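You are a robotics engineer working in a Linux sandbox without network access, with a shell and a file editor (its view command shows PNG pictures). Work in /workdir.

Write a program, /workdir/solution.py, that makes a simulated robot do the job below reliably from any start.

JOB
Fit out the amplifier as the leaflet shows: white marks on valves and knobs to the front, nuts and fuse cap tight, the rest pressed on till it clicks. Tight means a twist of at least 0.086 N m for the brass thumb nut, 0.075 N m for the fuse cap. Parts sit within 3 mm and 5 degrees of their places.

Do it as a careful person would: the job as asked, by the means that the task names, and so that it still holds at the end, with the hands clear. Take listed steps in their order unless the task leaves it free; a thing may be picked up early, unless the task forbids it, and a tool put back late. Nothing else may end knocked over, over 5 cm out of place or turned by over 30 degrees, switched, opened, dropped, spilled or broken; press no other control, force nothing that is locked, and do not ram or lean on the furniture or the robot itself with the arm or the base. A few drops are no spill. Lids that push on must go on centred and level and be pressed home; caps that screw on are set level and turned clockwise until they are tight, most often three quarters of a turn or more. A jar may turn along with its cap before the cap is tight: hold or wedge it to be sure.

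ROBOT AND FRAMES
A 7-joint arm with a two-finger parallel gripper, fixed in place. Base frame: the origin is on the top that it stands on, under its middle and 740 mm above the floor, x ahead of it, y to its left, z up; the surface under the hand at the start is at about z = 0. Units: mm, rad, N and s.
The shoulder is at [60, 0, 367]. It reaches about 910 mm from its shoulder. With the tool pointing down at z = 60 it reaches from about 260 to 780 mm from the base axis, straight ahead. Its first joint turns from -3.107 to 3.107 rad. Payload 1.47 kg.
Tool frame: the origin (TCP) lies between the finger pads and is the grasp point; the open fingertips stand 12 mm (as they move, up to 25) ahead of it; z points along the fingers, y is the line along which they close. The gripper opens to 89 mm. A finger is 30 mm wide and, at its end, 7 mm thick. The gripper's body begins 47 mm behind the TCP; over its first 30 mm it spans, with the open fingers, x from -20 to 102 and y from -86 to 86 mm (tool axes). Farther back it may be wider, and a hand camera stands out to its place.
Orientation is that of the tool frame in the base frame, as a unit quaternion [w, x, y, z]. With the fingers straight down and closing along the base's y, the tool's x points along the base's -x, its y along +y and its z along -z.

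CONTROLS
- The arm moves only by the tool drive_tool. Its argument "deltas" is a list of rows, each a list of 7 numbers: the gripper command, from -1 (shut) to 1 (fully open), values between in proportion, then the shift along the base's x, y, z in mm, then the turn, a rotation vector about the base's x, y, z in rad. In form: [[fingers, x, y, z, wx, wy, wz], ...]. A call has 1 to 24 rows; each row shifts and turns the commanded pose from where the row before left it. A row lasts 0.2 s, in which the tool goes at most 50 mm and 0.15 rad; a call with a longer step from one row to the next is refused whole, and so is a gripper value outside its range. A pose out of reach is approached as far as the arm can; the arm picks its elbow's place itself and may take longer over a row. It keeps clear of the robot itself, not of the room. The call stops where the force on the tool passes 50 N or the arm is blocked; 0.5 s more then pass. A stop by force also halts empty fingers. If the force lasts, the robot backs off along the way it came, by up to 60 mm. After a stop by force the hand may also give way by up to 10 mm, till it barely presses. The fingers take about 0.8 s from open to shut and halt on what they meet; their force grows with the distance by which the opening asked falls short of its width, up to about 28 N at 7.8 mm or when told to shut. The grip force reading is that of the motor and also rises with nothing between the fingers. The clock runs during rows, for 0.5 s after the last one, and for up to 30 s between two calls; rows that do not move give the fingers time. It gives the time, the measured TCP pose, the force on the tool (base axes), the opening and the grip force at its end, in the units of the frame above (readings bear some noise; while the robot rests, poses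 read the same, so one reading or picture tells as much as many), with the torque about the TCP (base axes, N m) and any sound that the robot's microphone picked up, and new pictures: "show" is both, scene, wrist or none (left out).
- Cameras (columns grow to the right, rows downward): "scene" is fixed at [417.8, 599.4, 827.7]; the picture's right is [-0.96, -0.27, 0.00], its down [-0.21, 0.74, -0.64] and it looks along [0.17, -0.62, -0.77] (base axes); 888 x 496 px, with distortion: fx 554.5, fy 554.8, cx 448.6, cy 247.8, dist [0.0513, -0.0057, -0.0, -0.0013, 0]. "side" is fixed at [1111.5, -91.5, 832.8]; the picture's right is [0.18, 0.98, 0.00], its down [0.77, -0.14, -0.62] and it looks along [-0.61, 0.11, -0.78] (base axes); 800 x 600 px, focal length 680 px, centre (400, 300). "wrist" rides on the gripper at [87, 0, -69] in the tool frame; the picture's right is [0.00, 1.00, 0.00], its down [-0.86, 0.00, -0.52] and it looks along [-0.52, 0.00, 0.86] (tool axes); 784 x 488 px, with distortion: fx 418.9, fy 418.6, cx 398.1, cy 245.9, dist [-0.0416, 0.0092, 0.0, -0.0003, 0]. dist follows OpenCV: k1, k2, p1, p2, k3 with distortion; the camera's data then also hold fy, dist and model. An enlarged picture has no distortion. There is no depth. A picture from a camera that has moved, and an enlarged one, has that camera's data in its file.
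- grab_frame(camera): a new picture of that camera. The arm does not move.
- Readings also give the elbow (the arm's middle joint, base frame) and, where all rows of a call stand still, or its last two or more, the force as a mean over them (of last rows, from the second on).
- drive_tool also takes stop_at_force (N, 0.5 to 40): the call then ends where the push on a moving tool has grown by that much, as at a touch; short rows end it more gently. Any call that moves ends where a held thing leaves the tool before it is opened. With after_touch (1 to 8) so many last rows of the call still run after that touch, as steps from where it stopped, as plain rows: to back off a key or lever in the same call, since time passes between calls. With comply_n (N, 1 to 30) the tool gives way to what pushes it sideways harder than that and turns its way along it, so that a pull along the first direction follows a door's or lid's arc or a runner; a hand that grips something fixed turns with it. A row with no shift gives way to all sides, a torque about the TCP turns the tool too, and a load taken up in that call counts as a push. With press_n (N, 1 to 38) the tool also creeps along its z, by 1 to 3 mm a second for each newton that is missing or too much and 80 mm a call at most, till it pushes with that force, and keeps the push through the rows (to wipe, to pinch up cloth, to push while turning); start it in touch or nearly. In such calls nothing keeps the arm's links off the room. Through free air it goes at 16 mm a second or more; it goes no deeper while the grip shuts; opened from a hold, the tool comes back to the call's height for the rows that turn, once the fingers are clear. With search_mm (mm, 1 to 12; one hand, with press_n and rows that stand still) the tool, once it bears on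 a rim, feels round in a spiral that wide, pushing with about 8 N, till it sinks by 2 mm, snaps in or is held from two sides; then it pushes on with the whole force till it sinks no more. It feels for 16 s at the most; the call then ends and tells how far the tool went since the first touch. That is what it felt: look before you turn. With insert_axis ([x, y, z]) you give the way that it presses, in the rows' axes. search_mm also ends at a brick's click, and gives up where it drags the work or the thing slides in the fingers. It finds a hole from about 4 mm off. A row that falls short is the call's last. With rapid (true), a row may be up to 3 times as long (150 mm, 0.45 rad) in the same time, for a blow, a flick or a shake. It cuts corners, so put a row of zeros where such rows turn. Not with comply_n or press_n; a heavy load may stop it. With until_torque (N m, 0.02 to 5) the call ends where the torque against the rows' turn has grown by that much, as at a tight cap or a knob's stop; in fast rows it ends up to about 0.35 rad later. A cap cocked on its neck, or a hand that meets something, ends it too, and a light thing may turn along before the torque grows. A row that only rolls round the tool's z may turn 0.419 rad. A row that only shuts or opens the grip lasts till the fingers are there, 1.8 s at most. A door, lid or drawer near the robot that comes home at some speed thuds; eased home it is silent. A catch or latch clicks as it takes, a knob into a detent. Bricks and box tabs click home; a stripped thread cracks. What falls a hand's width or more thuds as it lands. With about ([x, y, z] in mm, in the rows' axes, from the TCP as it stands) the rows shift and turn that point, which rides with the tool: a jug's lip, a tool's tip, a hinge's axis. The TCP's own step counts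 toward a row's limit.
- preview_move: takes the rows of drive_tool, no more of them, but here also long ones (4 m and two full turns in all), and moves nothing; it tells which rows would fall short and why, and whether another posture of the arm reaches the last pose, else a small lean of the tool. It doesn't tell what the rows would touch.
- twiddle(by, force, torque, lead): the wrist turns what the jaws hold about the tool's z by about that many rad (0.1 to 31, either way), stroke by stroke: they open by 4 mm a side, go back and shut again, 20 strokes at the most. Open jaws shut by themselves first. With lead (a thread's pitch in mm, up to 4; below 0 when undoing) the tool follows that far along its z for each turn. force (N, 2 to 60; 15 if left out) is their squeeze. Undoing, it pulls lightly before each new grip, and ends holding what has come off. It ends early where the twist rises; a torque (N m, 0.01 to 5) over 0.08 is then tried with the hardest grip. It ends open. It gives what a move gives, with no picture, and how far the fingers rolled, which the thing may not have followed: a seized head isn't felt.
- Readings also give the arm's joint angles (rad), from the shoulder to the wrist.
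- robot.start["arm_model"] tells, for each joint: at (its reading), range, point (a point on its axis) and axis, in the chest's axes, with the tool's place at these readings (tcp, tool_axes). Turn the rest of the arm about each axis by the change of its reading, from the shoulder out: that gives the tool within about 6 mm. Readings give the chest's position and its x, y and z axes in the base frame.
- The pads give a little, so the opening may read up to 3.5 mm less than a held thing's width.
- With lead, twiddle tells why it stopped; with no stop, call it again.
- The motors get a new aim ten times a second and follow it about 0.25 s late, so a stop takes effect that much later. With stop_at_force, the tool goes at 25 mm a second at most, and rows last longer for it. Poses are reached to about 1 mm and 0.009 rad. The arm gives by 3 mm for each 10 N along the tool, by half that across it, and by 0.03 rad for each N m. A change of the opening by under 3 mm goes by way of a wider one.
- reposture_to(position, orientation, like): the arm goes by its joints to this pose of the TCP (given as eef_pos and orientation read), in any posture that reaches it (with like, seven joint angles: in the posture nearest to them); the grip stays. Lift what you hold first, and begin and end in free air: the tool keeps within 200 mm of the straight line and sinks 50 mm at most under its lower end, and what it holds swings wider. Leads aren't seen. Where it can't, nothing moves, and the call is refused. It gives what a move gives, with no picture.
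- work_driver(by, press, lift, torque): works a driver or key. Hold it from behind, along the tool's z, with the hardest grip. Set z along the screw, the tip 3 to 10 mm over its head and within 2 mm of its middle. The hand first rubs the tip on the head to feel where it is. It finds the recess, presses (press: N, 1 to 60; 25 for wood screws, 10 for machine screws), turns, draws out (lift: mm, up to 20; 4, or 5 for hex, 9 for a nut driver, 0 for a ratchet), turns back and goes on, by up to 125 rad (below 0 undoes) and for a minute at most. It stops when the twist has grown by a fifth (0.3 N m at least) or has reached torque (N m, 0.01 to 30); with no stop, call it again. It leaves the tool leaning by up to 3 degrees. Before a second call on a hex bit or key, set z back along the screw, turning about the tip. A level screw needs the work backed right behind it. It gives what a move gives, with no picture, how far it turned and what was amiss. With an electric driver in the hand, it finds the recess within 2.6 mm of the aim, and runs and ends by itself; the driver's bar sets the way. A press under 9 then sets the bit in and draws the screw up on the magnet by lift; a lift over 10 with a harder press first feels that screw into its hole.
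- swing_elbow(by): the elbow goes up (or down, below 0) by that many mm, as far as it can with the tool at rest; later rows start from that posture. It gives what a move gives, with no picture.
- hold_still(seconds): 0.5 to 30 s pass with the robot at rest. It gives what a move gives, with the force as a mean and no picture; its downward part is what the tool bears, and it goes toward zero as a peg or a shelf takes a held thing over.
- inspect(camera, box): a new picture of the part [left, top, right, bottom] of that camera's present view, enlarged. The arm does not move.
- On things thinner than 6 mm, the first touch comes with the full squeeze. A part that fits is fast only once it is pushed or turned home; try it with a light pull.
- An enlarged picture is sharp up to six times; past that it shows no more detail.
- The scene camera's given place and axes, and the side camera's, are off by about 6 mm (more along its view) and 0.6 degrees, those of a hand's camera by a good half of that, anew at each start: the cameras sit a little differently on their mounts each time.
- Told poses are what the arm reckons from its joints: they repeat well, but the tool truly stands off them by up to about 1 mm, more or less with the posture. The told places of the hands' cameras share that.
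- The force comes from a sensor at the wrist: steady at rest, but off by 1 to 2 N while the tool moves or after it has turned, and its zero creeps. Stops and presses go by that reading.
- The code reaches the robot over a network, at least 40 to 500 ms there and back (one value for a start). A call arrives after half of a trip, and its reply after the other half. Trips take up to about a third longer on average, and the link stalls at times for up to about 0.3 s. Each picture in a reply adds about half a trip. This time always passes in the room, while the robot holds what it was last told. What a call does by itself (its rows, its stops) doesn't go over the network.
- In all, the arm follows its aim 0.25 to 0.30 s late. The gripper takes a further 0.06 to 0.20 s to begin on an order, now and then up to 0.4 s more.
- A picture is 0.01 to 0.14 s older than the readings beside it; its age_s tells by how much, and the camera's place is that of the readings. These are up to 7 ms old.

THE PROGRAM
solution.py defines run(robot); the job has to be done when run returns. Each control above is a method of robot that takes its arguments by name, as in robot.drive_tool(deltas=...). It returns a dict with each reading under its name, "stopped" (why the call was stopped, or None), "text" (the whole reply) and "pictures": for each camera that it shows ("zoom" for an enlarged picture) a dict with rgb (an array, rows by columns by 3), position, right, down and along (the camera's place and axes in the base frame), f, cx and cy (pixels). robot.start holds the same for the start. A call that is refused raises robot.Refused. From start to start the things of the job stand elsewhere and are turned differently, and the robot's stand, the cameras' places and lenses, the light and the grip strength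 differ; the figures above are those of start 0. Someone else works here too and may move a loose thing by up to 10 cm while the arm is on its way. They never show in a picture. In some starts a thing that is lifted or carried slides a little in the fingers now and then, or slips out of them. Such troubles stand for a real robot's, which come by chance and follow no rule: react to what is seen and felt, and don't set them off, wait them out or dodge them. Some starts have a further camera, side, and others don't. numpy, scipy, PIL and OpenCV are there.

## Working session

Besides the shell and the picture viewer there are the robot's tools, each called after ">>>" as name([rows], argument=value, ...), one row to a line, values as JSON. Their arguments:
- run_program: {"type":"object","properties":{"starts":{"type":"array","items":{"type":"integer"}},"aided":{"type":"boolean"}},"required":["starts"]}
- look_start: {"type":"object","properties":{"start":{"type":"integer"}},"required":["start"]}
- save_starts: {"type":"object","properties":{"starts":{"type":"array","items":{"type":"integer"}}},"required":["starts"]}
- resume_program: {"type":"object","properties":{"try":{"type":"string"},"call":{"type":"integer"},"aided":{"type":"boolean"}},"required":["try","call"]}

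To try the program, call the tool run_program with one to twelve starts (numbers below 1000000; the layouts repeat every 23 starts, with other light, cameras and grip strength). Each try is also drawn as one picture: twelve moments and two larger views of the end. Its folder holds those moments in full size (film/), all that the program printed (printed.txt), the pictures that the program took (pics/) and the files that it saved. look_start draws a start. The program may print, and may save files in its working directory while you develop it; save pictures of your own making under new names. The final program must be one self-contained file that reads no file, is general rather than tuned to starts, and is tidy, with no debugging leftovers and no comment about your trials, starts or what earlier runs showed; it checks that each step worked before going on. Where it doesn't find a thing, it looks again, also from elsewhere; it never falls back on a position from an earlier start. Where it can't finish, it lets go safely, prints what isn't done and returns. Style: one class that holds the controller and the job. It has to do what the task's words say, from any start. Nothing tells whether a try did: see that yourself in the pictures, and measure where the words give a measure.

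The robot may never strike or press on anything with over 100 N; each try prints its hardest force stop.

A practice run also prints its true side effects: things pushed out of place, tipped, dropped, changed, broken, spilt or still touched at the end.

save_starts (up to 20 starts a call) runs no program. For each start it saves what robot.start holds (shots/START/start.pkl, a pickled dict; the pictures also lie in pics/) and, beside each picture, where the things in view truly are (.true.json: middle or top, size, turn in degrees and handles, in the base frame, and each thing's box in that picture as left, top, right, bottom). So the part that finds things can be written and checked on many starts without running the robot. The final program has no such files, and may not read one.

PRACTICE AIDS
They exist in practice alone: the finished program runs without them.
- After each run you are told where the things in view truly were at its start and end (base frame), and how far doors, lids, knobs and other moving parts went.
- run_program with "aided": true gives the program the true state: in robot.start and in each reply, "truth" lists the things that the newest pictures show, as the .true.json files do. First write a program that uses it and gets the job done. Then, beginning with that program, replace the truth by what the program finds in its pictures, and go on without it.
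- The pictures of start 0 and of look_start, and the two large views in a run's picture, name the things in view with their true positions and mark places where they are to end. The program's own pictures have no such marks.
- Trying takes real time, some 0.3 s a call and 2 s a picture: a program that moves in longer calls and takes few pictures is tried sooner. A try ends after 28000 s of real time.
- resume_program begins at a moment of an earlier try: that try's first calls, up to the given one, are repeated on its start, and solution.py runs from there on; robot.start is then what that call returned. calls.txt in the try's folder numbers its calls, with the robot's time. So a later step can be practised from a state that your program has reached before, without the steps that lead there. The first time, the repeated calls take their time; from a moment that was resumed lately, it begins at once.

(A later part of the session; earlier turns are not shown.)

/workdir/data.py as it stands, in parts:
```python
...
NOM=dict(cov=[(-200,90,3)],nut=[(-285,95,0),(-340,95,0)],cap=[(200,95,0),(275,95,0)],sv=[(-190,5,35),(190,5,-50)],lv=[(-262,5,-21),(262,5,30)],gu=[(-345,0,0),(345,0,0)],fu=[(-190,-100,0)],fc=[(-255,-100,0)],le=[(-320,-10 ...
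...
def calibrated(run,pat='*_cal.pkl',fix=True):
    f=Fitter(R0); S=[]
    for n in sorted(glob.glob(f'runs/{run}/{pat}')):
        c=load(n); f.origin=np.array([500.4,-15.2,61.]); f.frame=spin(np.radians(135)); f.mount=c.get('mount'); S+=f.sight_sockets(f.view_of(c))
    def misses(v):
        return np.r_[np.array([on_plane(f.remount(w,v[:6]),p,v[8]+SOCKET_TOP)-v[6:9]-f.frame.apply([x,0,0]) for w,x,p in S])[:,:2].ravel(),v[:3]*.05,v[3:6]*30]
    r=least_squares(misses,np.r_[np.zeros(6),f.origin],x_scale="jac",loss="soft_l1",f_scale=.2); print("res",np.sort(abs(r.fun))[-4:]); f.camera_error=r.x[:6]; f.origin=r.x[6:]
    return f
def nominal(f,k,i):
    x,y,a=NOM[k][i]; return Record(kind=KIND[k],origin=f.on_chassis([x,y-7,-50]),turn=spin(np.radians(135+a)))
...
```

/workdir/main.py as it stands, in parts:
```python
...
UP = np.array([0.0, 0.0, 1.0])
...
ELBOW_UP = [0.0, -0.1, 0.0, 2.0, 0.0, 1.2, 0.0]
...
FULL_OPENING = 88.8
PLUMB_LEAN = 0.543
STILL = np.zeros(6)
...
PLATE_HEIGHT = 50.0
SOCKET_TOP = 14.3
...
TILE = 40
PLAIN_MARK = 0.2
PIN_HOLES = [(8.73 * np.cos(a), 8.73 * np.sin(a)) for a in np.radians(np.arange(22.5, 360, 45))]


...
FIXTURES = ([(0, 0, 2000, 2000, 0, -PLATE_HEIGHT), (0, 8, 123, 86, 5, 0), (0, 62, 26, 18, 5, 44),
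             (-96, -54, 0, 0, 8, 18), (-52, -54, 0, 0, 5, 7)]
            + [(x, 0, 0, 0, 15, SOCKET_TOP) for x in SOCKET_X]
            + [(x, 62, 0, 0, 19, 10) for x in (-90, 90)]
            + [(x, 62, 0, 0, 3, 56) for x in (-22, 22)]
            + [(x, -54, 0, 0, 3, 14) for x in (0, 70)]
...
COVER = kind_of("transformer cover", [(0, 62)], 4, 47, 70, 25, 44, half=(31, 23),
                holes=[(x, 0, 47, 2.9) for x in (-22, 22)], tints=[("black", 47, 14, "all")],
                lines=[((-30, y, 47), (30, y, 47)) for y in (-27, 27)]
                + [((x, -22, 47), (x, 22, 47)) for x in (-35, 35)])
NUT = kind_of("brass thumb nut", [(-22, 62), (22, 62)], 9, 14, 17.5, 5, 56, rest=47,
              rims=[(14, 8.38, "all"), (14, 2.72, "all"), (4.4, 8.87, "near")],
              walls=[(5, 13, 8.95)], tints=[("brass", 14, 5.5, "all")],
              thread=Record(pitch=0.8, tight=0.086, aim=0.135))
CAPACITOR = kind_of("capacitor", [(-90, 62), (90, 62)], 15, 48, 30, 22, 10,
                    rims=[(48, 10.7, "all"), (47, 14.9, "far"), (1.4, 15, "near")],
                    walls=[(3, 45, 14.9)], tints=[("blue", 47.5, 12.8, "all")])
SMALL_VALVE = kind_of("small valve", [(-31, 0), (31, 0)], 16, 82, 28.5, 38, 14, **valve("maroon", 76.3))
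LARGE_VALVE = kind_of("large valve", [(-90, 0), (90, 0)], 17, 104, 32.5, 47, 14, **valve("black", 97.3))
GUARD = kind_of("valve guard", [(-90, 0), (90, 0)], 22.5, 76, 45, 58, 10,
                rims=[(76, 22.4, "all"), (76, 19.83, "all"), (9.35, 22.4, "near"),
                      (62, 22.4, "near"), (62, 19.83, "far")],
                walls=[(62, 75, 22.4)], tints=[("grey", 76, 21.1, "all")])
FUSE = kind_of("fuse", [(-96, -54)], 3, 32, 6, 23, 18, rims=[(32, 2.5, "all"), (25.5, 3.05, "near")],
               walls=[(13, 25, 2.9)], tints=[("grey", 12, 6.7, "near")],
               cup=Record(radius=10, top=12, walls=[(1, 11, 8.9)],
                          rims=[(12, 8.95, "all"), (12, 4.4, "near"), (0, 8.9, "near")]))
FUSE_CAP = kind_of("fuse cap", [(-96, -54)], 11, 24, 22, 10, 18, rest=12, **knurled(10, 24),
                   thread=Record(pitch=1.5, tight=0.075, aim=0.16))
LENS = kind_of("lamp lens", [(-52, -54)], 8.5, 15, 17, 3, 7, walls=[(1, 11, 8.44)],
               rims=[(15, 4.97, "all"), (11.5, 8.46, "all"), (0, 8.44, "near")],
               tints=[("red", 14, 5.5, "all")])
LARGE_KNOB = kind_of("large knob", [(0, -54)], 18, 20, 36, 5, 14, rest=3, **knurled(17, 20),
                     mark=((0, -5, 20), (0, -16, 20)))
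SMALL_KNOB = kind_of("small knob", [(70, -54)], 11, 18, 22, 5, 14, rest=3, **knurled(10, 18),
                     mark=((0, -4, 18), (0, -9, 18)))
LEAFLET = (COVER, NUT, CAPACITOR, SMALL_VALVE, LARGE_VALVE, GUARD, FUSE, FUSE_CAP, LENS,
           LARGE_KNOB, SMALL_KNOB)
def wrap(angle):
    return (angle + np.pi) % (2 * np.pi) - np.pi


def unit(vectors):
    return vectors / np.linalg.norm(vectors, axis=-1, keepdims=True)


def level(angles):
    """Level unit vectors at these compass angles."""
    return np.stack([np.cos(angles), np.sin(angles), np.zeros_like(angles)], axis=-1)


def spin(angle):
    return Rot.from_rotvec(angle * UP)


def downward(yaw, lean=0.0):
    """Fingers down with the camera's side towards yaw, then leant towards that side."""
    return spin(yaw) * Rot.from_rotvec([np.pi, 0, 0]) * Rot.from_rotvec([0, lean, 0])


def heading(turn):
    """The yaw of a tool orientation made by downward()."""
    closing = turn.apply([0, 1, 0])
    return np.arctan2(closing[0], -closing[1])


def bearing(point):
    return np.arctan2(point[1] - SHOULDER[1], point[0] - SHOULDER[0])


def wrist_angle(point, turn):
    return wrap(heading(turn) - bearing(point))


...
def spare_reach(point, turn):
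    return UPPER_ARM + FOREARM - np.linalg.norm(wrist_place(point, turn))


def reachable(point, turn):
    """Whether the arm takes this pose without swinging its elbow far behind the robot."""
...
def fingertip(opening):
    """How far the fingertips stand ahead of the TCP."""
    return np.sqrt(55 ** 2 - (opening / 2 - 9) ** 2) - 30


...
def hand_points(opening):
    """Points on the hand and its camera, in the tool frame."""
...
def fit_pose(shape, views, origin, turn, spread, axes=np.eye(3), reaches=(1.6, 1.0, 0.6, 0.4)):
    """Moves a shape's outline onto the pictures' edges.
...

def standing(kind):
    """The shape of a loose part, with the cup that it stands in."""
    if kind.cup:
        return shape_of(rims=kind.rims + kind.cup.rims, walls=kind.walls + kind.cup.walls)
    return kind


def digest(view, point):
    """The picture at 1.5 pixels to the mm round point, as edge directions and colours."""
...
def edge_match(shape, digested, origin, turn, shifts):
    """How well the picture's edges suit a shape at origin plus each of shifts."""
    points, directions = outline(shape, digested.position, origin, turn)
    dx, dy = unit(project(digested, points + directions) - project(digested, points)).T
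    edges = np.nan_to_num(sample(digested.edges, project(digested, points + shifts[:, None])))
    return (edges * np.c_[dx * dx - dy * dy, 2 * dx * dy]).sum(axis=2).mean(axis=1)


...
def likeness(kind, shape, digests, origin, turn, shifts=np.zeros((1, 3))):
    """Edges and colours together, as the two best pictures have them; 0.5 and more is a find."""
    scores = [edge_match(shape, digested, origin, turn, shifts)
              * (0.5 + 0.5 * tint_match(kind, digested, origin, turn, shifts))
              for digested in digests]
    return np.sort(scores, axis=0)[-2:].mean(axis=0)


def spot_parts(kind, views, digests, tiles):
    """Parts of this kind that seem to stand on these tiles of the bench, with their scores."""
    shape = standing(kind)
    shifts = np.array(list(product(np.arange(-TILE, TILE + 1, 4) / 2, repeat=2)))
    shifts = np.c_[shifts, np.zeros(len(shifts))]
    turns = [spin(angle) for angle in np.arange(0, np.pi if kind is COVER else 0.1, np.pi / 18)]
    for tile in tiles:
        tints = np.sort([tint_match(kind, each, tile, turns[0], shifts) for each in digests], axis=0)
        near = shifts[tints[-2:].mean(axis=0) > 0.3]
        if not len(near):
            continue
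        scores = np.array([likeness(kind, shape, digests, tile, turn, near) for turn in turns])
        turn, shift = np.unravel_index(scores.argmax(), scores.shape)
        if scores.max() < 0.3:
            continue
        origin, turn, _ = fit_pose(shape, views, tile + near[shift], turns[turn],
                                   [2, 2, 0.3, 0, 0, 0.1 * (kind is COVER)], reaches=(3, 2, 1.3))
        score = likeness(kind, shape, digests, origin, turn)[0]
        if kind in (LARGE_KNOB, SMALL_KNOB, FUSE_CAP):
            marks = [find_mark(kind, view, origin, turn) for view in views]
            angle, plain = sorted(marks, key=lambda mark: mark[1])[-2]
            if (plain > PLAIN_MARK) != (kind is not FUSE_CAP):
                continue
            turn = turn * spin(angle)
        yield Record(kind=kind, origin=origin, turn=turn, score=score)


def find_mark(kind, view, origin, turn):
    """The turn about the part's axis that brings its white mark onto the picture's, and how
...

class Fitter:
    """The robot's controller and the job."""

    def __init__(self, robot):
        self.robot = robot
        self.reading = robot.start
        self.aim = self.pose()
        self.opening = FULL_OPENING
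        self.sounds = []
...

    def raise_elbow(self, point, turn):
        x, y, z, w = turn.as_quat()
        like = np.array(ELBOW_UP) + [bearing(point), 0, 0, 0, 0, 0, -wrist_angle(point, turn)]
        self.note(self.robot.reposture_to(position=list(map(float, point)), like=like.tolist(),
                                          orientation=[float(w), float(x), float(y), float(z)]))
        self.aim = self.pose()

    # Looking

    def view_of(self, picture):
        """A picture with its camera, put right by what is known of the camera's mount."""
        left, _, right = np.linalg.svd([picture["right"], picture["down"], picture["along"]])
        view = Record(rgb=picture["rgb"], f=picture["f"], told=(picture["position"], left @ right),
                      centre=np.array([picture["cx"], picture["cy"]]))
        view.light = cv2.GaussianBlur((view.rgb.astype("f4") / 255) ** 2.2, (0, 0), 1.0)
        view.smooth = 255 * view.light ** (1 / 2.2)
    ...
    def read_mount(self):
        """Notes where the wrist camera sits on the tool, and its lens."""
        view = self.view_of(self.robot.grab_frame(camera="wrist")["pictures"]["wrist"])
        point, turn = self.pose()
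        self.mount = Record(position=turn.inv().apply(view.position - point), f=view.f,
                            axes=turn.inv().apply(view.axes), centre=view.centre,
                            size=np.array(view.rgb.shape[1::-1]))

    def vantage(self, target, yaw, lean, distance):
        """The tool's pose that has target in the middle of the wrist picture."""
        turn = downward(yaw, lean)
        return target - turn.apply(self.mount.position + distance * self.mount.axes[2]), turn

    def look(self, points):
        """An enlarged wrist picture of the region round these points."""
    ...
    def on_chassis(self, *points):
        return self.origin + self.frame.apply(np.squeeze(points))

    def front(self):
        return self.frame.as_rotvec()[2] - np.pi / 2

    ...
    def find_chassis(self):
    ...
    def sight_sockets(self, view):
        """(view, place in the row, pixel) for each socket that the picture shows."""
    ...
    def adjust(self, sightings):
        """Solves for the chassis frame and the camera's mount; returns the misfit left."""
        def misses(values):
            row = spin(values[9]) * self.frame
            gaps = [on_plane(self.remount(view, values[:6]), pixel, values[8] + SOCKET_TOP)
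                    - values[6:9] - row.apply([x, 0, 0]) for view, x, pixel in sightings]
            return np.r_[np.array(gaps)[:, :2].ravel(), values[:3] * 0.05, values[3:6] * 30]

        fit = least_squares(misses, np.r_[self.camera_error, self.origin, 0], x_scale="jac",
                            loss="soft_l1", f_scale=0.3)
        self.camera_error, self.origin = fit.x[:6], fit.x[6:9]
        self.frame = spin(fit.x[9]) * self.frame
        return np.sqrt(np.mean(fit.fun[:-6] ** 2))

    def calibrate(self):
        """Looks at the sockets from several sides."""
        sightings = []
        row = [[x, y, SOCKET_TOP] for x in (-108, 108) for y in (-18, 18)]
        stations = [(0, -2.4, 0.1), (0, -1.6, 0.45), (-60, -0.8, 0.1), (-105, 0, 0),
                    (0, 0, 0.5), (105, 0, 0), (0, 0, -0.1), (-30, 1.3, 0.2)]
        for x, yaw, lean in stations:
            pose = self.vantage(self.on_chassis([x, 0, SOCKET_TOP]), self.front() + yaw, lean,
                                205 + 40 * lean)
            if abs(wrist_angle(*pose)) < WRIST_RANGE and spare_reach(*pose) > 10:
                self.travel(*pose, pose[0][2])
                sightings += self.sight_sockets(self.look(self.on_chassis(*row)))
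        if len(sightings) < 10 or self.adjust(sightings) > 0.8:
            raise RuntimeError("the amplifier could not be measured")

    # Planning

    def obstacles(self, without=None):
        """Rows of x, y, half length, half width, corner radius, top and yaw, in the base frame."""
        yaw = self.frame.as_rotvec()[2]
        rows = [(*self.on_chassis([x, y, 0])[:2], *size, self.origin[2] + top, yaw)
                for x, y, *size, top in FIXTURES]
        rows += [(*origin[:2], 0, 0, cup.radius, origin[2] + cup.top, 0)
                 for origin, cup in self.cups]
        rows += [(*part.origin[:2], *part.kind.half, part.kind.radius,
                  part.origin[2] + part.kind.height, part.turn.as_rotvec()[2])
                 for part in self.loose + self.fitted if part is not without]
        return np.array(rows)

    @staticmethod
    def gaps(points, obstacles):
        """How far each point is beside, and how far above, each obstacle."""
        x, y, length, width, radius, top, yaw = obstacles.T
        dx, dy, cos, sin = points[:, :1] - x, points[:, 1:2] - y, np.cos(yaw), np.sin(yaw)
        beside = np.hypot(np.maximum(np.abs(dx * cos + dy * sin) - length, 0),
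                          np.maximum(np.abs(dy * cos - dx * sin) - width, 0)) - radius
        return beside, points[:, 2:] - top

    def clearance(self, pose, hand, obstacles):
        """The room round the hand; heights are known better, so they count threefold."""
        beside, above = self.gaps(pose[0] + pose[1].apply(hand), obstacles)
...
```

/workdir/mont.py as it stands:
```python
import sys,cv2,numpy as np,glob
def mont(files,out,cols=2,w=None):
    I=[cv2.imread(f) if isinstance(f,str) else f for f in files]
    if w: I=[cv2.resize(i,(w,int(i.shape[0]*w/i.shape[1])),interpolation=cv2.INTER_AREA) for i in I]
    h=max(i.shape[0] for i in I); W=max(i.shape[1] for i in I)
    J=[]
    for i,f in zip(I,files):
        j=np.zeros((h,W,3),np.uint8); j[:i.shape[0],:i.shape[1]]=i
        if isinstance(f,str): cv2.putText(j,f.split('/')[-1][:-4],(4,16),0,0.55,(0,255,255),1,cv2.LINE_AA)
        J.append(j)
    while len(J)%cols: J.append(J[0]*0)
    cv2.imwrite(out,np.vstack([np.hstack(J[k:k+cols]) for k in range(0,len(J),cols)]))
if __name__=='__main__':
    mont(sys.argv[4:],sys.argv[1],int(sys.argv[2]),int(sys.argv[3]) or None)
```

```bash
cd /workdir && python3 - <<'E'
s=open('main.py').read()
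a=s.index('class Fitter')
s=s[:a]+'''def hull_points(kind):
    """Points round a part's foot and top, in its own frame."""
    ring = level(np.arange(16) * np.pi / 8)
    foot = np.vstack([kind.radius * ring + np.sign(ring.round(3)) * [*kind.half, 0], [0, 0, 0]])
    return np.vstack([foot, foot + kind.height * UP])


class Fitter:
    """The robot's controller and the job."""

    def __init__(self, robot):
        self.robot = robot
        self.reading = robot.start
        self.aim = self.pose()
        self.opening = FULL_OPENING
        self.sounds = []
        self.camera_error = np.zeros(6)
        self.mount = None
        self.origin, self.frame = None, None
        self.loose, self.fitted, self.cups = [], [], []
        self.held = None

    # Moving

    def pose(self):
        w, x, y, z = self.reading["orientation"]
        return np.array(self.reading["eef_pos"], float), Rot.from_quat([x, y, z, w])

    def note(self, reading):
        self.reading = reading
        for line in reading["text"].splitlines():
            if line.startswith("heard"):
                self.sounds.append(line)

    def drive(self, steps, **options):
        """Runs steps of a shift and a turn each; False if they were stopped."""
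        grip = float(np.clip(2 * self.opening / FULL_OPENING - 1, -1, 1))
        rows = [[grip, *map(float, step)] for step in steps]
        for first in range(0, len(rows), 24):
            self.note(self.robot.drive_tool(deltas=rows[first:first + 24], show="none", **options))
            if self.reading["stopped"]:
                break
        if self.held and self.reading["opening"] < self.held.width - 4.5:
            name, self.held = self.held.kind.name, None
            self.aim = self.pose()
            raise RuntimeError(f"the {name} slipped out of the fingers")
        return not self.reading["stopped"]

    def grip(self, opening):
        self.opening = opening
        self.drive([STILL])

    @staticmethod
    def path(start, goal, stride):
        """Poses from start to goal that turn the wrist the way that it can go."""
        yaw = (wrap(bearing(goal[0]) - bearing(start[0]))
               + wrist_angle(*goal) - wrist_angle(*start))
        rest = (spin(-yaw) * goal[1] * start[1].inv()).as_rotvec()
        count = int(np.ceil(max(np.linalg.norm(goal[0] - start[0]) / stride,
                                (abs(yaw) + np.linalg.norm(rest)) / 0.145, 1)))
        return [(start[0] + share * (goal[0] - start[0]),
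                 spin(share * yaw) * Rot.from_rotvec(share * rest) * start[1])
                for share in np.linspace(0, 1, count + 1)]

    def follow(self, poses, **options):
        """Goes from the present aim through these poses; False if the tool did not get there."""
        steps = [[*(b[0] - a[0]), *(b[1] * a[1].inv()).as_rotvec()]
                 for a, b in zip([self.aim] + poses, poses)]
        free = self.drive(steps, **options)
        self.aim, goal = self.pose(), poses[-1]
        if not free or np.linalg.norm(self.aim[0] - goal[0]) > 3:
            return False
        self.aim = (self.aim[0] + goal[0]) / 2, Rot.concatenate([self.aim[1], goal[1]]).mean()
        return True

    def move(self, point, turn=None, stride=30.0, **options):
        goal = np.array(point, float), self.aim[1] if turn is None else turn
        return self.follow(self.path(self.aim, goal, stride)[1:], **options)

    def rise(self, height, stride=30.0):
        return self.move(self.aim[0] + height * UP, stride=stride)

    def travel(self, point, turn):
        """Goes to a pose, over whatever stands in the way."""
        poses = self.path(self.aim, (point, turn), 30)
        body = hand_points(round(max(self.reading["opening"], self.opening)))
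        if self.held:
            body = np.vstack([body, self.held.offset + self.held.tilt.apply(hull_points(self.held.kind))])
        obstacles, heights = self.obstacles(), []
        for at, facing in poses:
            beside, above = self.gaps(at + facing.apply(body), obstacles)
            heights.append(at[2] + max(0, 15 - above[beside < 22].min()))
        heights = np.minimum(np.maximum.accumulate(heights),
                             np.maximum.accumulate(heights[::-1])[::-1])
        index = np.arange(len(poses))
        heights = (heights - 25 * np.abs(index[:, None] - index)).max(axis=1)
        route = [(np.r_[at[:2], height], facing) for (at, facing), height in zip(poses, heights)]
        arrived = ((heights[0] < self.aim[0][2] + 1 or self.move(*route[0]))
                   and self.follow(route[1:])
                   and (heights[-1] < point[2] + 1 or self.move(point, turn, 20)))
        if not arrived:
            raise RuntimeError("the arm was held up on its way")

    def align(self, point, turn, lever=np.zeros(3)):
        """Corrects a pose until the point at lever on the tool stands true to it."""
        for _ in range(5):
            at, facing = self.pose()
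            miss = point + turn.apply(lever) - at - facing.apply(lever)
            twist = (turn * facing.inv()).as_rotvec()
            if np.linalg.norm(miss[:2]) < 0.4 and abs(miss[2]) < 0.8 and np.linalg.norm(twist) < 0.015:
                break
            self.move(point, turn, 4)

    def raise_elbow(self, point, turn):
        x, y, z, w = turn.as_quat()
        like = np.array(ELBOW_UP) + [bearing(point), 0, 0, 0, 0, 0, -wrist_angle(point, turn)]
        self.note(self.robot.reposture_to(position=list(map(float, point)), like=like.tolist(),
                                          orientation=[float(w), float(x), float(y), float(z)]))
        self.aim = self.pose()

'''+s[s.index('    # Looking'):s.index('    def calibrate')]+'''    def calibrate(self):
        """Looks at the sockets from several sides."""
        sightings = []
        row = [[x, y, SOCKET_TOP] for x in (-108, 108) for y in (-18, 18)]
        stations = [(0, -2.4, 0.1), (0, -1.6, 0.45), (-60, -0.8, 0.1), (-105, 0, 0),
                    (0, 0, 0.5), (105, 0, 0), (0, 0, -0.1), (-30, 1.3, 0.2)]
        for x, yaw, lean in stations:
            pose = self.vantage(self.on_chassis([x, 0, SOCKET_TOP]), self.front() + yaw, lean,
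                                205 + 40 * lean)
            if reachable(*pose):
                self.travel(*pose)
                sightings += self.sight_sockets(self.look(self.on_chassis(*row)))
        if len(sightings) >= 10:
            sightings = [each for each, miss in zip(sightings, self.adjust(sightings)) if miss < 1]
        if len(sightings) < 10 or self.adjust(sightings).mean() > 0.8:
            raise RuntimeError("the amplifier could not be measured")

    # The loose parts

    def viewpoints(self, target, distance):
        """Poses that look down on target, the steepest first, each from a new place."""
        eyes = []
        for lean, turn in product((PLUMB_LEAN, 0.3, 0.15, 0), (0, 0.9, -0.9, -1.8, 1.8, -2.7)):
            yaw = self.front() + turn
            point, turn = self.vantage(target - 55 * level(yaw), yaw, lean, distance)
            eye = point + turn.apply(self.mount.position)
            if reachable(point, turn) and all(np.linalg.norm(eye - other) > 90 for other in eyes):
                eyes.append(eye)
                yield point, turn

    def side_of(self, point):
        return np.sign((point - self.origin) @ self.frame.apply([1, 0, 0]))

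    def scan(self, side, first):
        """What seems to stand on this side of the chassis, seen from three viewpoints."""
        middle = self.on_chassis([side * 260, -10, -PLATE_HEIGHT])
        corners = middle + self.frame.apply(list(product((-200, 200), (-170, 170), [0])))
        views = []
        self.opening = FULL_OPENING
        for pose in (list(self.viewpoints(middle, 380)) * 3)[first:first + 3]:
            self.travel(*pose)
            views.append(self.look(corners))
        digests = [digest(view, middle) for view in views]
        steps = np.arange(-520, 521, TILE)
        tiles = np.array(list(product(steps, steps, [-PLATE_HEIGHT])))
        x, y, _ = self.frame.inv().apply(tiles).T
        beside = (side * x > -TILE / 2) & (side * x < 470) & (np.abs(y + 15) < 200)
        tiles = self.origin + tiles[beside & ((np.abs(x) > 115) | (np.abs(y - 8) > 80))]
        return [part for kind in LEAFLET if self.count(kind, self.fitted) < len(kind.seats)
                for part in spot_parts(kind, views, digests, tiles)]

    @staticmethod
    def count(kind, parts):
        return sum(part.kind is kind for part in parts)

    def survey(self, sides):
        """Finds the parts that are still loose; looks from elsewhere while any is missing."""
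        found = [part for part in self.loose if self.side_of(part.origin) not in sides]
        for first in (0, 3, 6):
            for side in sides:
                found += self.scan(side, first)
            self.loose = []
            for part in sorted(found, key=lambda part: -part.score):
                free = all(np.linalg.norm(part.origin - other.origin) > footprint(part.kind)
                           + footprint(other.kind) - 2 for other in self.loose)
                wanted = self.count(part.kind, self.loose + self.fitted) < len(part.kind.seats)
                if free and wanted and part.score > LIKELY:
                    self.loose.append(part)
            if len(self.loose + self.fitted) == sum(len(kind.seats) for kind in LEAFLET):
                return
            sides = (1, -1)

    def look_at(self, kind, origin, turn, margin=8):
        points = hull_points(kind)
        return self.look(origin + turn.apply(points + margin * unit(points - points.mean(axis=0))))

    def sight(self, part):
        """Puts a loose part's place right from close by; False if it is not there."""
        kind, shape = part.kind, standing(part.kind)
        view = self.look_at(kind, part.origin, part.turn, 14)
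        digests = [digest(view, part.origin)]
        shifts = np.array(list(product(range(-5, 6), range(-5, 6), [0])))
        scores = likeness(kind, shape, digests, part.origin, part.turn, shifts)
        origin, turn, _ = fit_pose(shape, [view], part.origin + shifts[scores.argmax()], part.turn,
                                   [1.5, 1.5, 0.1, 0, 0, 0.05 * (kind is COVER)])
        if likeness(kind, shape, digests, origin, turn)[0] < 0.4:
            return False
        part.origin, part.turn = origin, turn
        if kind.mark:
            angle, plain = find_mark(kind, view, origin, turn)
            part.mark_seen = plain > PLAIN_MARK
            part.turn = spin(wrap(turn.as_rotvec()[2] + (angle if part.mark_seen else 2.0)))
        return True

    # Planning

    def obstacles(self, without=None):
        """Rows of x, y, half length, half width, corner radius, top and yaw, in the base frame."""
        yaw = self.frame.as_rotvec()[2]
        rows = [(*self.on_chassis([x, y, 0])[:2], *size, self.origin[2] + top, yaw)
                for x, y, *size, top in FIXTURES]
        rows += [(*origin[:2], 0, 0, cup.radius, origin[2] + cup.top, 0) for origin, cup in self.cups]
        rows += [(*part.origin[:2], *part.kind.half, part.kind.radius,
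                  part.origin[2] + part.kind.height, part.turn.as_rotvec()[2])
                 for part in self.loose + self.fitted if part is not without]
        return np.array(rows)

    @staticmethod
    def gaps(points, obstacles):
        """How far each point is beside, and how far above, each obstacle."""
        x, y, length, width, radius, top, yaw = obstacles.T
        dx, dy, cos, sin = points[:, :1] - x, points[:, 1:2] - y, np.cos(yaw), np.sin(yaw)
        beside = np.hypot(np.maximum(np.abs(dx * cos + dy * sin) - length, 0),
                          np.maximum(np.abs(dy * cos - dx * sin) - width, 0)) - radius
        return beside, points[:, 2:] - top

    def clearance(self, pose, opening, obstacles):
        """The room round the hand; heights are known better, so they count threefold."""
        beside, above = self.gaps(pose[0] + pose[1].apply(hand_points(round(opening))), obstacles)
        return np.maximum(beside, 3 * above).min()

    def hindrance(self, pose, opening, obstacles):
        """What speaks against working at this pose and rising from it."""
        raised = pose[0] + 130 * UP, pose[1]
        if not (reachable(*pose) and reachable(*raised)):
            return np.inf
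        room = self.clearance(pose, opening, obstacles)
        return (1000 * (room < 3) + 4 * max(0, 12 - room) + 0.1 * max(0, 30 - room)
                + 0.3 * max(0, 25 - min(spare_reach(*pose), spare_reach(*raised))))

    @staticmethod
    def grasp_pose(kind, origin, yaw, lean, width):
        """The tool's pose with the part's axis between the pads."""
        turn = downward(yaw, lean)
        across = np.clip(-20 * np.sin(lean), -9, 9)
        height = max(kind.tips, 2.5 + (16 - abs(across)) * abs(np.sin(lean)))
        return origin + height * UP - turn.apply([across, 0, fingertip(width)]), turn

    @staticmethod
    def in_hand(pose, origin, turn):
        """A part's offset and tilt in the frame of the tool at this pose."""
        return pose[1].inv().apply(origin - pose[0]), pose[1].inv() * turn

    @staticmethod
    def bringing(offset, tilt, origin, turn):
        """The tool's pose that brings a part, held like this, to origin and turn."""
        facing = turn * tilt.inv()
        return origin - facing.apply(offset), facing

    def best_seating(self, kind, offset, tilt, width, seat, obstacles):
        """The cost of the best way to set a part, held like this, on its seat, and its turn there."""
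        options = []
        for angle in np.arange(0, 6.28, 7 if kind.mark else np.pi if kind is COVER else np.pi / 18):
            turn = self.frame * spin(angle)
            pose = self.bringing(offset, tilt, seat, turn)
            cost = self.hindrance(pose, width + 8, obstacles)
            if kind.thread:
                cost += 0.5 * self.hindrance((pose[0], spin(-0.6) * pose[1]), width + 8, obstacles)
                cost -= wrist_angle(*pose)
            else:
                cost += abs(wrap(heading(pose[1]) - self.front()))
            options.append((cost, turn))
        return min(options, key=lambda option: option[0])

    def best_grasp(self, part, seat):
        """The way to take the part that suits both where it stands and its seat."""
        kind, obstacles = part.kind, self.obstacles(without=part)
        facing = part.turn.as_rotvec()[2] - np.pi / 2
        if kind is COVER:
            sides = [(facing + i * np.pi / 2, 54 if i % 2 else 70, 5 * (i % 2)) for i in range(4)]
        elif kind.mark:
            span = 0.9 if kind.cup else np.pi
            sides = [(facing + turn, kind.width, 8 * abs(turn))
                     for turn in np.arange(-span, span + 0.01, 0.15)]
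        else:
            sides = [(self.front() + turn, kind.width, abs(turn))
                     for turn in np.radians(np.arange(-180, 180, 10))]
        ways = []
        for (yaw, width, cost), lean in product(sides, np.radians([0, 7, 14, 20, 28, 36, 45])):
            pose = self.grasp_pose(kind, part.origin, yaw, lean, width)
            opening = min(FULL_OPENING, max(width, 2 * kind.radius) + 12)
            cost += 60 * lean + self.hindrance(pose, opening, obstacles)
            ways.append(Record(pose=pose, yaw=yaw, lean=lean, width=width, opening=opening, cost=cost))
        ways.sort(key=lambda way: way.cost)
        best, seatings = None, {}
        for way in ways:
            if way.cost > 1000 or best and way.cost > best.cost:
                break
            key = way.lean, way.yaw if kind.mark or kind is COVER else None
            if key not in seatings:
                hold = self.in_hand(way.pose, part.origin, part.turn)
                seatings[key] = self.best_seating(kind, *hold, way.width, seat, obstacles)[0]
            way.cost += seatings[key]
            if way.cost < (best.cost if best else 1000):
                best = way
        if not best:
            raise RuntimeError(f"there is no room to take the {kind.name}")
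        return best

    # Taking

    def approach(self, part, seat):
        """Brings the open fingers over a loose part; returns the grasp, or None if it has gone."""
        for _ in range(6):
            way = self.best_grasp(part, seat)
            planned = part.turn
            self.opening = way.opening
            self.travel(way.pose[0] + (part.kind.height + 15 - part.kind.tips) * UP, way.pose[1])
            if not self.sight(part):
                return None
            turned = (part.turn * planned.inv()).as_rotvec()[2]
            if not part.kind.mark or part.mark_seen and abs(turned) < 0.2:
                way.pose = self.grasp_pose(part.kind, part.origin, way.yaw + turned, way.lean, way.width)
                return way
        raise RuntimeError(f"the mark on the {part.kind.name} was not found")

    def take(self, kind, seat):
        """Picks up the loose part of this kind that stands nearest to the seat."""
        parts = [part for part in self.loose if part.kind is kind]
        if not parts:
            raise RuntimeError(f"no {kind.name} was found")
        part = min(parts, key=lambda part: np.linalg.norm(part.origin - seat))
        way = self.approach(part, seat)
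        if not way:
            raise RuntimeError(f"the {kind.name} is no longer where it was")
        self.move(np.r_[way.pose[0][:2], self.aim[0][2]], way.pose[1])
        if not self.move(*way.pose, 5, stop_at_force=4):
            raise RuntimeError(f"the fingers met something on the way down to the {kind.name}")
        if not self.sight(part):
            raise RuntimeError(f"the {kind.name} is no longer where it was")
        self.align(*self.grasp_pose(kind, part.origin, heading(way.pose[1]), way.lean, way.width))
        self.grip(0)
        if abs(self.reading["opening"] - way.width + 1) > 3:
            raise RuntimeError(f"the fingers did not close on the {kind.name}")
        part.width = self.reading["opening"]
        part.offset, part.tilt = self.in_hand(self.pose(), part.origin, part.turn)
        part.offset[1] = 0
        self.loose = [other for other in self.loose if other is not part]
        self.cups += [(part.origin, kind.cup)] if kind.cup else []
        self.held = part
        self.rise(22, 5)
        self.measure_hold()

    def measure_hold(self):
        """Finds from a picture how the held part sits in the fingers."""
        part, kind = self.held, self.held.kind
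        point, facing = pose = self.pose()
        origin, turn = point + facing.apply(part.offset), facing * part.tilt
        view = self.look_at(kind, origin, turn)
        origin, turn, share = fit_pose(kind, [view], origin, turn,
                                       [1, 0.4, 0.3, 0.004, 0.02, 0.005 * (kind is COVER)],
                                       facing.as_matrix().T)
        if kind.mark:
            angle, plain = find_mark(kind, view, origin, turn)
            turn = turn * spin(angle * (plain > PLAIN_MARK))
        part.offset, part.tilt = self.in_hand(pose, origin, turn)
        return share

    # Fitting

    def foot(self):
        """Where the held part's origin is now."""
        point, facing = self.pose()
        return point + facing.apply(self.held.offset)

    def hover(self, seat):
        """Carries the held part to just over its seat; returns the turn that it is to have."""
        part, obstacles = self.held, self.obstacles()
        cost, turn = self.best_seating(part.kind, part.offset, part.tilt, part.width, seat, obstacles)
        if cost > 1000:
            raise RuntimeError(f"there is no room to set the {part.kind.name} down")
        beside, above = self.gaps(seat + turn.apply(hull_points(part.kind)[:17]), obstacles)
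        over = seat + (8 - above[beside < 1].min()) * UP
        self.travel(*self.bringing(part.offset, part.tilt, over, turn))
        self.measure_hold()
        self.move(*self.bringing(part.offset, part.tilt, over - 3 * UP, turn), 4)
        return turn

    def lower(self, seat, turn, force):
        """Lowers the held part onto its seat until it meets this force."""
        pose = self.bringing(self.held.offset, self.held.tilt, seat - (3 + 0.3 * force) * UP, turn)
        self.move(*pose, 1.5, stop_at_force=force)
        return self.foot()[2] - seat[2]

    def insert(self, seat, turn):
        """Brings the held part's foot into its seat."""
        part, kind = self.held, self.held.kind
        mouth = kind.entry - kind.rest
        pose = self.bringing(part.offset, part.tilt, seat + (mouth + 3) * UP, turn)
        if self.aim[0][2] > pose[0][2] + 4:
            self.align(np.r_[pose[0][:2], self.aim[0][2]], pose[1], part.offset)
            if not self.move(*pose, 5, stop_at_force=4):
                raise RuntimeError(f"the {kind.name} met something over its seat")
        self.align(*pose, part.offset)
        if self.lower(seat, turn, 4) > mouth - 1.5:
            self.drive([STILL] * 2, press_n=8, search_mm=3, insert_axis=[0, 0, -1])
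            self.aim = self.pose()
            if self.foot()[2] - seat[2] > mouth - 1.5:
                raise RuntimeError(f"the {kind.name} does not go into its seat")

    def press_home(self, seat, turn, heard):
        """Pushes the held part down until it clicks."""
        for force in (8, 16, 24, 30):
            if any("snap" in sound for sound in self.sounds[heard:]):
                return
            self.move(self.aim[0] - (self.foot()[2] - seat[2] + 3 + 0.3 * force) * UP, stride=1.5,
                      stop_at_force=force)
        if not any("snap" in sound for sound in self.sounds[heard:]):
            raise RuntimeError(f"the {self.held.kind.name} did not click")

    def release(self):
        """Lets go without pushing the part sideways."""
        part, self.held = self.held, None
        if np.linalg.norm(self.reading["force"][:2]) > 2.5:
            self.drive([STILL] * 2, comply_n=1)
            self.aim = self.pose()
        self.grip(min(FULL_OPENING, part.width + 8))

    def stroke_range(self, kind, seat):
        """The widest span of yaws through which the hand can turn a part on its seat."""
        obstacles, spans = self.obstacles(), [[]]
        for yaw in bearing(seat) + np.arange(-2.6, 2.61, 0.05):
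            pose = self.grasp_pose(kind, seat, yaw, 0, kind.width)
            if self.clearance(pose, kind.width + 6, obstacles) > 4:
                spans[-1].append(yaw)
            else:
                spans.append([])
        span = max(spans, key=len)
        if len(span) < 8:
            raise RuntimeError(f"there is no room to turn the {kind.name}")
        return span[0], span[-1]

    def yaw(self):
        point, turn = self.pose()
        return bearing(point) + wrist_angle(point, turn)

    def roll(self, angle, step=0.4, **options):
        """Turns the upright tool about its own axis; False if that was stopped."""
        count = int(np.ceil(abs(angle) / step + 1e-9))
        free = self.drive([[0, 0, 0, 0, 0, angle / count]] * count, **options)
        self.aim = self.pose()
        return free

    def tighten(self, thread, last, rest_twist):
        """Turns on in small steps; True once the twist is high enough."""
        twists = []
        while self.yaw() > last + 0.03:
            self.roll(-0.05)
            twists.append(self.reading["moment"][2] - rest_twist)
            if len(twists) >= 2 and np.mean(twists[-2:]) > thread.aim:
                return True
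            if len(twists) >= 16 and np.mean(twists[-8:]) > 1.25 * thread.tight > 0.8 * np.mean(
                    twists[-16:-8]) > thread.tight * 0.9:
                return True
            if len(twists) >= 8 and np.mean(twists[-4:]) < 0.03:
                break
        return False

    def screw_on(self, seat):
        """Turns the held part down its thread, stroke by stroke, until it is tight."""
        kind, thread, width = self.held.kind, self.held.kind.thread, self.held.width
        last, first = self.stroke_range(kind, seat)
        height, turned, snug = self.foot()[2] - seat[2], 0.0, False
        if self.pose()[1].apply(UP)[2] < -0.998 and last + 0.1 < self.yaw() < first + 0.3:
            turned = self.yaw()
            self.roll(last - turned, 0.25, press_n=3, until_torque=0.05)
            turned -= self.yaw()
        self.held = None
        while turned < 2 * np.pi * (height + 2.5) / thread.pitch:
            self.grip(width + 6)
            self.roll(first - self.yaw())
            left = max(0, height - turned * thread.pitch / (2 * np.pi))
            pose = self.grasp_pose(kind, seat + left * UP, first, 0, kind.width)
            self.move(*pose)
            self.align(*pose)
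            rest_twist = self.reading["moment"][2]
            self.grip(0 if snug else width - 3)
            if abs(self.reading["opening"] - width) > 2.5:
                raise RuntimeError(f"the {kind.name} is not on its thread")
            if snug:
                if self.tighten(thread, last, rest_twist):
                    self.grip(width + 7)
                    return
                snug = self.reading["moment"][2] - rest_twist > 0.04
            else:
                press = {"press_n": 3} if turned < 2.5 else {}
                snug = not self.roll(last - first, 0.4 if left > 1 else 0.25, until_torque=0.05, **press)
            turned += first - self.yaw()
        raise RuntimeError(f"the {kind.name} does not get tight")

    def check_seat(self, kind, seat, turn):
        """Looks whether the part sits at its place."""
        self.rise(kind.height + 12 - kind.tips, 8)
        view = self.look_at(kind, seat, turn)
        digests = [digest(view, seat)]
        shifts = np.outer(np.arange(-3, 16), UP)
        scores = edge_match(kind, digests[0], seat, turn, shifts)
        origin, turn, share = fit_pose(kind, [view], seat + shifts[scores.argmax()], turn,
                                       [0.3, 0.3, 2, 0, 0, 0])
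        angle = find_mark(kind, view, origin, turn)[0] if kind.mark else 0.0
        return origin - seat, angle, share, scores.max()

    def fit(self, kind, seat):
        self.take(kind, seat)
        turn, heard = self.hover(seat), len(self.sounds)
        self.insert(seat, turn)
        if kind.thread:
            self.screw_on(seat)
        else:
            if kind not in (COVER, FUSE):
                self.press_home(seat, turn, heard)
            self.release()
        self.fitted.append(Record(kind=kind, origin=seat, turn=self.frame))
        self.check_seat(kind, seat, turn)

    def run(self):
        self.read_mount()
        self.find_chassis()
        self.calibrate()
        self.survey((1, -1))
        for kind in LEAFLET:
            for x, y in kind.seats:
                for _ in range(3):
                    try:
                        self.fit(kind, self.on_chassis([x, y, kind.rest]))
                        break
                    except RuntimeError as trouble:
                        print(trouble)
                        if self.held:
                            return
                        self.hold_on()
                        self.survey((self.side_of(self.aim[0]),))
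                else:
                    return
        self.travel(self.on_chassis([0, -60, 220]), downward(self.front()))

    def hold_on(self):
        self.grip(max(self.opening, self.reading["opening"] + 10))
        self.rise(60, 10)


def run(robot):
    Fitter(robot).run()
'''
s=s.replace("        return np.sqrt(np.mean(fit.fun[:-6] ** 2))","        return np.linalg.norm(fit.fun[:-6].reshape(-1, 2), axis=1)").replace("returns the misfit left","returns each sighting's misfit")
s=s.replace("PLAIN_MARK = 0.2\n","PLAIN_MARK = 0.2\nLIKELY = 0.5\n")
s=s.replace("def standing(kind):",'''def footprint(kind):
    """The radius that a loose part surely takes up."""
    return kind.cup.radius if kind.cup else kind.radius + min(kind.half)


def standing(kind):''')
s=s.replace("def spot_parts(kind, views, digests, tiles):","def spot_parts(kind, views, digests, tiles, frame):").replace("spot_parts(kind, views, digests, tiles)]","spot_parts(kind, views, digests, tiles, self.frame)]")
s=s.replace("turns = [spin(angle) for angle in","turns = [frame * spin(angle) for angle in")
s=s.replace("yield Record(kind=kind, origin=origin, turn=turn, score=score)","yield Record(kind=kind, origin=origin, turn=turn, score=score, mark_seen=False)")
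open('main.py','w').write(s)
E
grep -n "kind in\|kind not in" main.py; python3 -c "
from main import *
print(SMALL_KNOB in (LARGE_KNOB,FUSE_CAP), NUT in (COVER,FUSE))"
```

```text
394:        if kind in (LARGE_KNOB, SMALL_KNOB, FUSE_CAP):
708:        return [part for kind in LEAFLET if self.count(kind, self.fitted) < len(kind.seats)
728:            if len(self.loose + self.fitted) == sum(len(kind.seats) for kind in LEAFLET):
1069:            if kind not in (COVER, FUSE):
1080:        for kind in LEAFLET:
False False
```

```bash
cd /workdir && python3 - <<'E'
s=open('main.py').read()
s=s.replace('''            part.turn = spin(wrap(turn.as_rotvec()[2] + (angle if part.mark_seen else 2.0)))
''','''            part.turn = turn * spin(angle * part.mark_seen)
''')
s=s.replace('''                return way
        raise RuntimeError(f"the mark''','''                return way
            if not part.mark_seen:
                part.turn = spin(2.0) * part.turn
        raise RuntimeError(f"the mark''')
open('main.py','w').write(s)
E
wc -l main.py; grep -n "def " main.py | awk -F'def ' '{print $2}' | cut -d'(' -f1 | sort | uniq -d
cat > rig.py <<'E'
from main import *
import pickle,time,os
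np.set_printoptions(precision=2,suppress=True,linewidth=200)
NAMES={'transformer cover':COVER,'long fuse':FUSE,'brass thumb nut':NUT,'blue can capacitor':CAPACITOR,'small valve':SMALL_VALVE,'large valve':LARGE_VALVE,'valve guard':GUARD,'fuse cap':FUSE_CAP,'red lamp lens':LENS,'large volume knob':LARGE_KNOB,'small input knob':SMALL_KNOB}
SHORT=dict(zip([k.name for k in LEAFLET],'cov nut cap sv lv gu fu fc le lk sk'.split()))
def true_part(t):
    k=NAMES[t['name']]
    return Record(kind=k,origin=np.array([*t['centre'][:2],12.]),turn=spin(wrap(np.radians(t['yaw']))))
def things(r):
    T=r.get('truth') or []
    return T['things'] if isinstance(T,dict) else T
class Spy:
    def __init__(s,robot): s.robot=robot; s.start=robot.start; s.Refused=robot.Refused; s.n=0; s.last=robot.start; s.log=open('trace.txt','w'); s.where=''
    def __getattr__(s,name):
        def call(**kw):
            s.n+=1; r=s.last=getattr(s.robot,name)(**kw)
            if name not in('inspect','grab_frame'):
                d=np.array(kw.get('deltas',[[0]*7])); o={k:v for k,v in kw.items() if k not in('deltas','show')}
                extra=[l for l in r['text'].split('\n') if l.startswith(('heard','stopped','out of','felt','the '))]
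                print(s.n,s.where,'t',r['time'],'n',len(d),'g %.2f'%d[0,0],d[:,1:].sum(0),o,'p',r['eef_pos'],'F',r['force'],'M',r['moment'],'op',r['opening'],r['grasp_force'],'el',r.get('elbow'),'q7',r['joint angles'][6],extra,file=s.log,flush=True)
                for l in extra:
                    if l.startswith(('heard','out of')) or l.startswith('stopped') and 'changed by as much' not in l and 'torque' not in l: print('      #',s.n,'t',r['time'],l[:200])
            return r
        return call
class Rig(Fitter):
    def __init__(s,robot):
        super().__init__(Spy(robot)); s.count_=0; s.kind='x'; s.stack=[]; s.seen=[]
        for name in 'find_chassis calibrate scan sight take measure_hold hover insert lower press_home release screw_on tighten check_seat approach align travel'.split(): s.wrap(name)
    def wrap(s,name):
        fn=getattr(s,name)
        def call(*a,**k):
            s.stack.append(name); s.robot.where='/'.join(s.stack)
            try: r=fn(*a,**k)
            finally: s.stack.pop(); s.robot.where='/'.join(s.stack)
            h=getattr(s,'after_'+name,None)
            if h: h(r,*a)
            return r
        setattr(s,name,call)
    def t(s): return '[%d t%.0f]'%(s.robot.n,s.reading['time'])
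    def fit(s,kind,seat):
        s.kind=SHORT[kind.name]; print(s.t(),'==',kind.name,s.loc(seat)); return super().fit(kind,seat)
    def survey(s,sides):
        super().survey(sides); print(s.t(),'survey',sides,' '.join('%s(%.0f,%.0f %.2f)'%(SHORT[p.kind.name],*s.loc(p.origin)[:2],p.score) for p in s.loose))
    def after_calibrate(s,r): print(s.t(),'cal',s.camera_error[:3],np.degrees(s.camera_error[3:]),s.origin,'%.2f'%np.degrees(s.front()))
    def adjust(s,S):
        r=super().adjust(S); print('  BA',len(S),'%.2f %.2f'%(r.mean(),r.max())); return r
    def after_approach(s,w,part,seat):
        if w: print('   grasp',s.loc(part.origin),'turn %.1f'%np.degrees((part.turn*s.frame.inv()).as_rotvec()[2]),'yaw %.0f lean %.0f cost %.0f'%(np.degrees(w.yaw),np.degrees(w.lean),w.cost))
    def nearest(s,kind,c):
        T=[t for t in things(s.robot.last) if NAMES.get(t['name']) is kind]
        return min(T,key=lambda t:np.linalg.norm(np.array(t['centre'])-c)) if T else None
    def after_measure_hold(s,r):
        p=s.held; P,R=s.pose(); turn=R*p.tilt; c=s.foot()+turn.apply(UP)*p.kind.height/2; t=s.nearest(p.kind,c)
        print('   hold',p.offset,'tilt',np.degrees((p.tilt*Rot.from_rotvec([np.pi,0,0])).as_euler('zyx')),'op',s.reading['opening'],'fit',np.array(r),*(('true-est',R.inv().apply(t['centre']-c),'yaw %.1f'%np.degrees(wrap(np.radians(t['yaw'])-turn.as_euler('ZYX')[0]))) if t else ()))
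    def after_lower(s,r,*a): print('   lower %.1f'%r,'xy',(s.foot()-a[0])[:2],s.reading['force'])
    def after_press_home(s,r,seat,*a): print('   pressed',s.foot()-seat,s.reading['force'])
    def after_tighten(s,r,*a): print(s.t(),'  tighten',r,s.reading['moment'][2]-a[2])
    def after_check_seat(s,r,kind,seat,turn):
        t=s.nearest(kind,seat+UP*kind.height/2); print(s.t(),'  seat',r,t and (t['centre'],t['yaw']))
    def look(s,points):
        v=super().look(points); r=s.robot.last; s.count_+=1
        pic=dict(r['pictures']['zoom']); pic['rgb']=cv2.imencode('.png',pic['rgb'][:,:,::-1])[1]
        pic.update(p=s.reading['eef_pos'],q=s.reading['orientation'],opening=s.reading['opening'],joints=s.reading['joint angles'],truth=r.get('truth'),time=r.get('time'),error=s.camera_error,origin=s.origin,frame=s.frame,mount=s.mount,call=s.robot.n,
            held=s.held and (s.held.kind.name,s.held.offset,s.held.tilt))
        pickle.dump(pic,open(f'{s.count_:03d}_{s.kind}_{s.stack[-1] if s.stack else "x"}.pkl','wb'))
        for t in things(r):
            if t['name'] in NAMES:
                k=NAMES[t['name']]; c=np.array(t['centre'])
                known=[p.origin for p in s.loose+s.fitted if p.kind is k]+([s.foot()] if s.held and s.held.kind is k else [])
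                if s.loose and known and min(np.linalg.norm((c-o)[:2]) for o in known)>5 and not(s.held and s.held.kind is k) and (t['name'],tuple(c)) not in s.seen:
                    s.seen.append((t['name'],tuple(c))); print('   !! ELSEWHERE',s.t(),s.stack,{q:t[q] for q in t if q not in('box','size')},s.loc(c))
        return v
    def loc(s,p): return s.frame.inv().apply(np.array(p)-s.origin)
def load(n):
    c=pickle.load(open(n,'rb'))
    if c['rgb'].ndim<3: c['rgb']=cv2.imdecode(c['rgb'],1)[:,:,::-1].copy()
    return c
E
cat > solution.py <<'E'
import sys; sys.path.insert(0,'/workdir')
from rig import *
def run(robot):
    t0=time.time(); Rig(robot).run(); print('real',time.time()-t0)
E
cat > t15.py <<'E'
from data import *
import time
f=calibrated('014_start1'); f.loose=[nominal(f,k,i) for k in NOM for i in range(len(NOM[k]))]
for side in(1,-1):
    for p,R in f.viewpoints(f.on_chassis([side*260,-10,-50]),380): print(side,p,np.degrees(heading(R)),np.degrees(np.arccos(-R.apply(UP)[2])),p+R.apply(f.mount.position))
for k in LEAFLET:
    for x,y in k.seats:
        seat=f.on_chassis([x,y,k.rest]); part=min([p for p in f.loose if p.kind is k],key=lambda p:np.linalg.norm(p.origin-seat)); t=time.time()
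        w=f.best_grasp(part,seat); f.loose=[p for p in f.loose if p is not part]
        h=f.in_hand(w.pose,part.origin,part.turn); c,turn=f.best_seating(k,*h,w.width,seat,f.obstacles()); P=f.bringing(*h,seat,turn)
        print(k.name,'yaw %.0f lean %.0f cost %.1f seat yaw %.0f cost %.1f clear %.1f'%(np.degrees(w.yaw),np.degrees(w.lean),w.cost,np.degrees(heading(P[1])),c,f.clearance(P,w.width+8,f.obstacles())),'%.1fs'%(time.time()-t),np.degrees(f.stroke_range(k,seat)) if k.thread else '')
        f.fitted.append(Record(kind=k,origin=seat,turn=f.frame))
        if k.cup: f.cups.append((part.origin,k.cup))
E
python3 t15.py
```

```text
1104 main.py
run
res [0.3  0.34 0.37 0.37]
1 [334.23  82.75 288.01] 96.56620156177408 31.111608275603697 [329.9  121.2  391.49]
1 [274.43 255.03 288.01] -58.13240312354819 31.111608275603697 [294.78 222.12 391.49]
1 [334.45 186.56 281.65] 45.0 8.594366926962323 [387.82 239.79 362.42]
1 [317.26 230.18 268.1 ] 96.56620156177408 0.0 [307.45 316.23 336.7 ]
1 [378.28 169.44 268.1 ] -6.566201561774092 nan [464.3  159.44 336.7 ]
1 [352.79 128.99 268.1 ] -58.13240312354819 0.0 [398.42  55.39 336.7 ]
1 [276.92 204.51 268.1 ] 148.13240312354816 0.0 [203.43 250.31 336.7 ]
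1 [305.26 123.82 268.1 ] -109.69860468532228 0.0 [275.97  42.32 336.7 ]
-1 [ 625.19 -258.09  288.01] 45.0 31.111608275603686 [ 652.62 -230.8   391.49]
-1 [ 673.04 -210.24  289.14] 45.00000000000001 17.18873385392464 [ 717.27 -166.15  380.26]
-1 [ 699.58 -205.09  281.65] -58.13240312354819 8.59436692696228 [ 739.29 -269.15  362.42]
-1 [ 730.13 -153.15  268.1 ] 45.00000000000001 0.0 [791.44 -91.98 336.7 ]
-1 [ 684.95 -137.51  268.1 ] 96.56620156177408 0.0 [675.15 -51.47 336.7 ]
-1 [ 672.95 -243.88  268.1 ] -109.69860468532228 0.0 [ 643.67 -325.38  336.7 ]
transformer cover yaw 48 lean 0 cost 19.5 seat yaw 45 cost 18.2 clear 8.0 0.0s 
brass thumb nut yaw 25 lean 0 cost 7.6 seat yaw 145 cost 5.8 clear 11.1 0.2s [-159.24  138.69]
brass thumb nut yaw 45 lean 0 cost 7.4 seat yaw 145 cost 5.9 clear 11.1 0.2s [-155.5   142.44]
capacitor yaw 45 lean 0 cost 1.4 seat yaw 45 cost 0.9 clear 21.4 0.1s 
capacitor yaw -115 lean 7 cost 11.0 seat yaw 45 cost 0.9 clear 21.1 0.1s 
small valve yaw 97 lean 0 cost 6.1 seat yaw 62 cost 2.1 clear 12.3 0.1s 
small valve yaw -5 lean 0 cost 13.8 seat yaw 45 cost 12.1 clear 9.5 0.1s 
large valve yaw -28 lean 0 cost 9.6 seat yaw -7 cost 2.4 clear 15.3 0.1s 
large valve yaw 127 lean 0 cost 9.6 seat yaw 97 cost 2.4 clear 15.3 0.1s 
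valve guard yaw -15 lean 7 cost 24.2 seat yaw 95 cost 12.4 clear 9.6 0.1s 
valve guard yaw 45 lean 0 cost 10.7 seat yaw 95 cost 10.7 clear 10.0 0.2s 
fuse yaw 45 lean 0 cost 4.3 seat yaw 35 cost 4.3 clear 11.4 0.2s 
fuse cap yaw 45 lean 7 cost 17.6 seat yaw -125 cost 9.7 clear 11.4 0.3s [ 9.61 66.91]
lamp lens yaw -5 lean 14 cost 65.7 seat yaw -145 cost 29.9 clear 5.9 0.2s 
large knob yaw 85 lean 0 cost 17.5 seat yaw 45 cost 16.4 clear 8.5 0.2s 
small knob yaw 12 lean 0 cost 27.2 seat yaw 37 cost 24.7 clear 6.4 0.2s /workdir/t15.py:5: RuntimeWarning: invalid value encountered in arccos
  for p,R in f.viewpoints(f.on_chassis([side*260,-10,-50]),380): print(side,p,np.degrees(heading(R)),np.degrees(np.arccos(-R.apply(UP)[2])),p+R.apply(f.mount.position))
```

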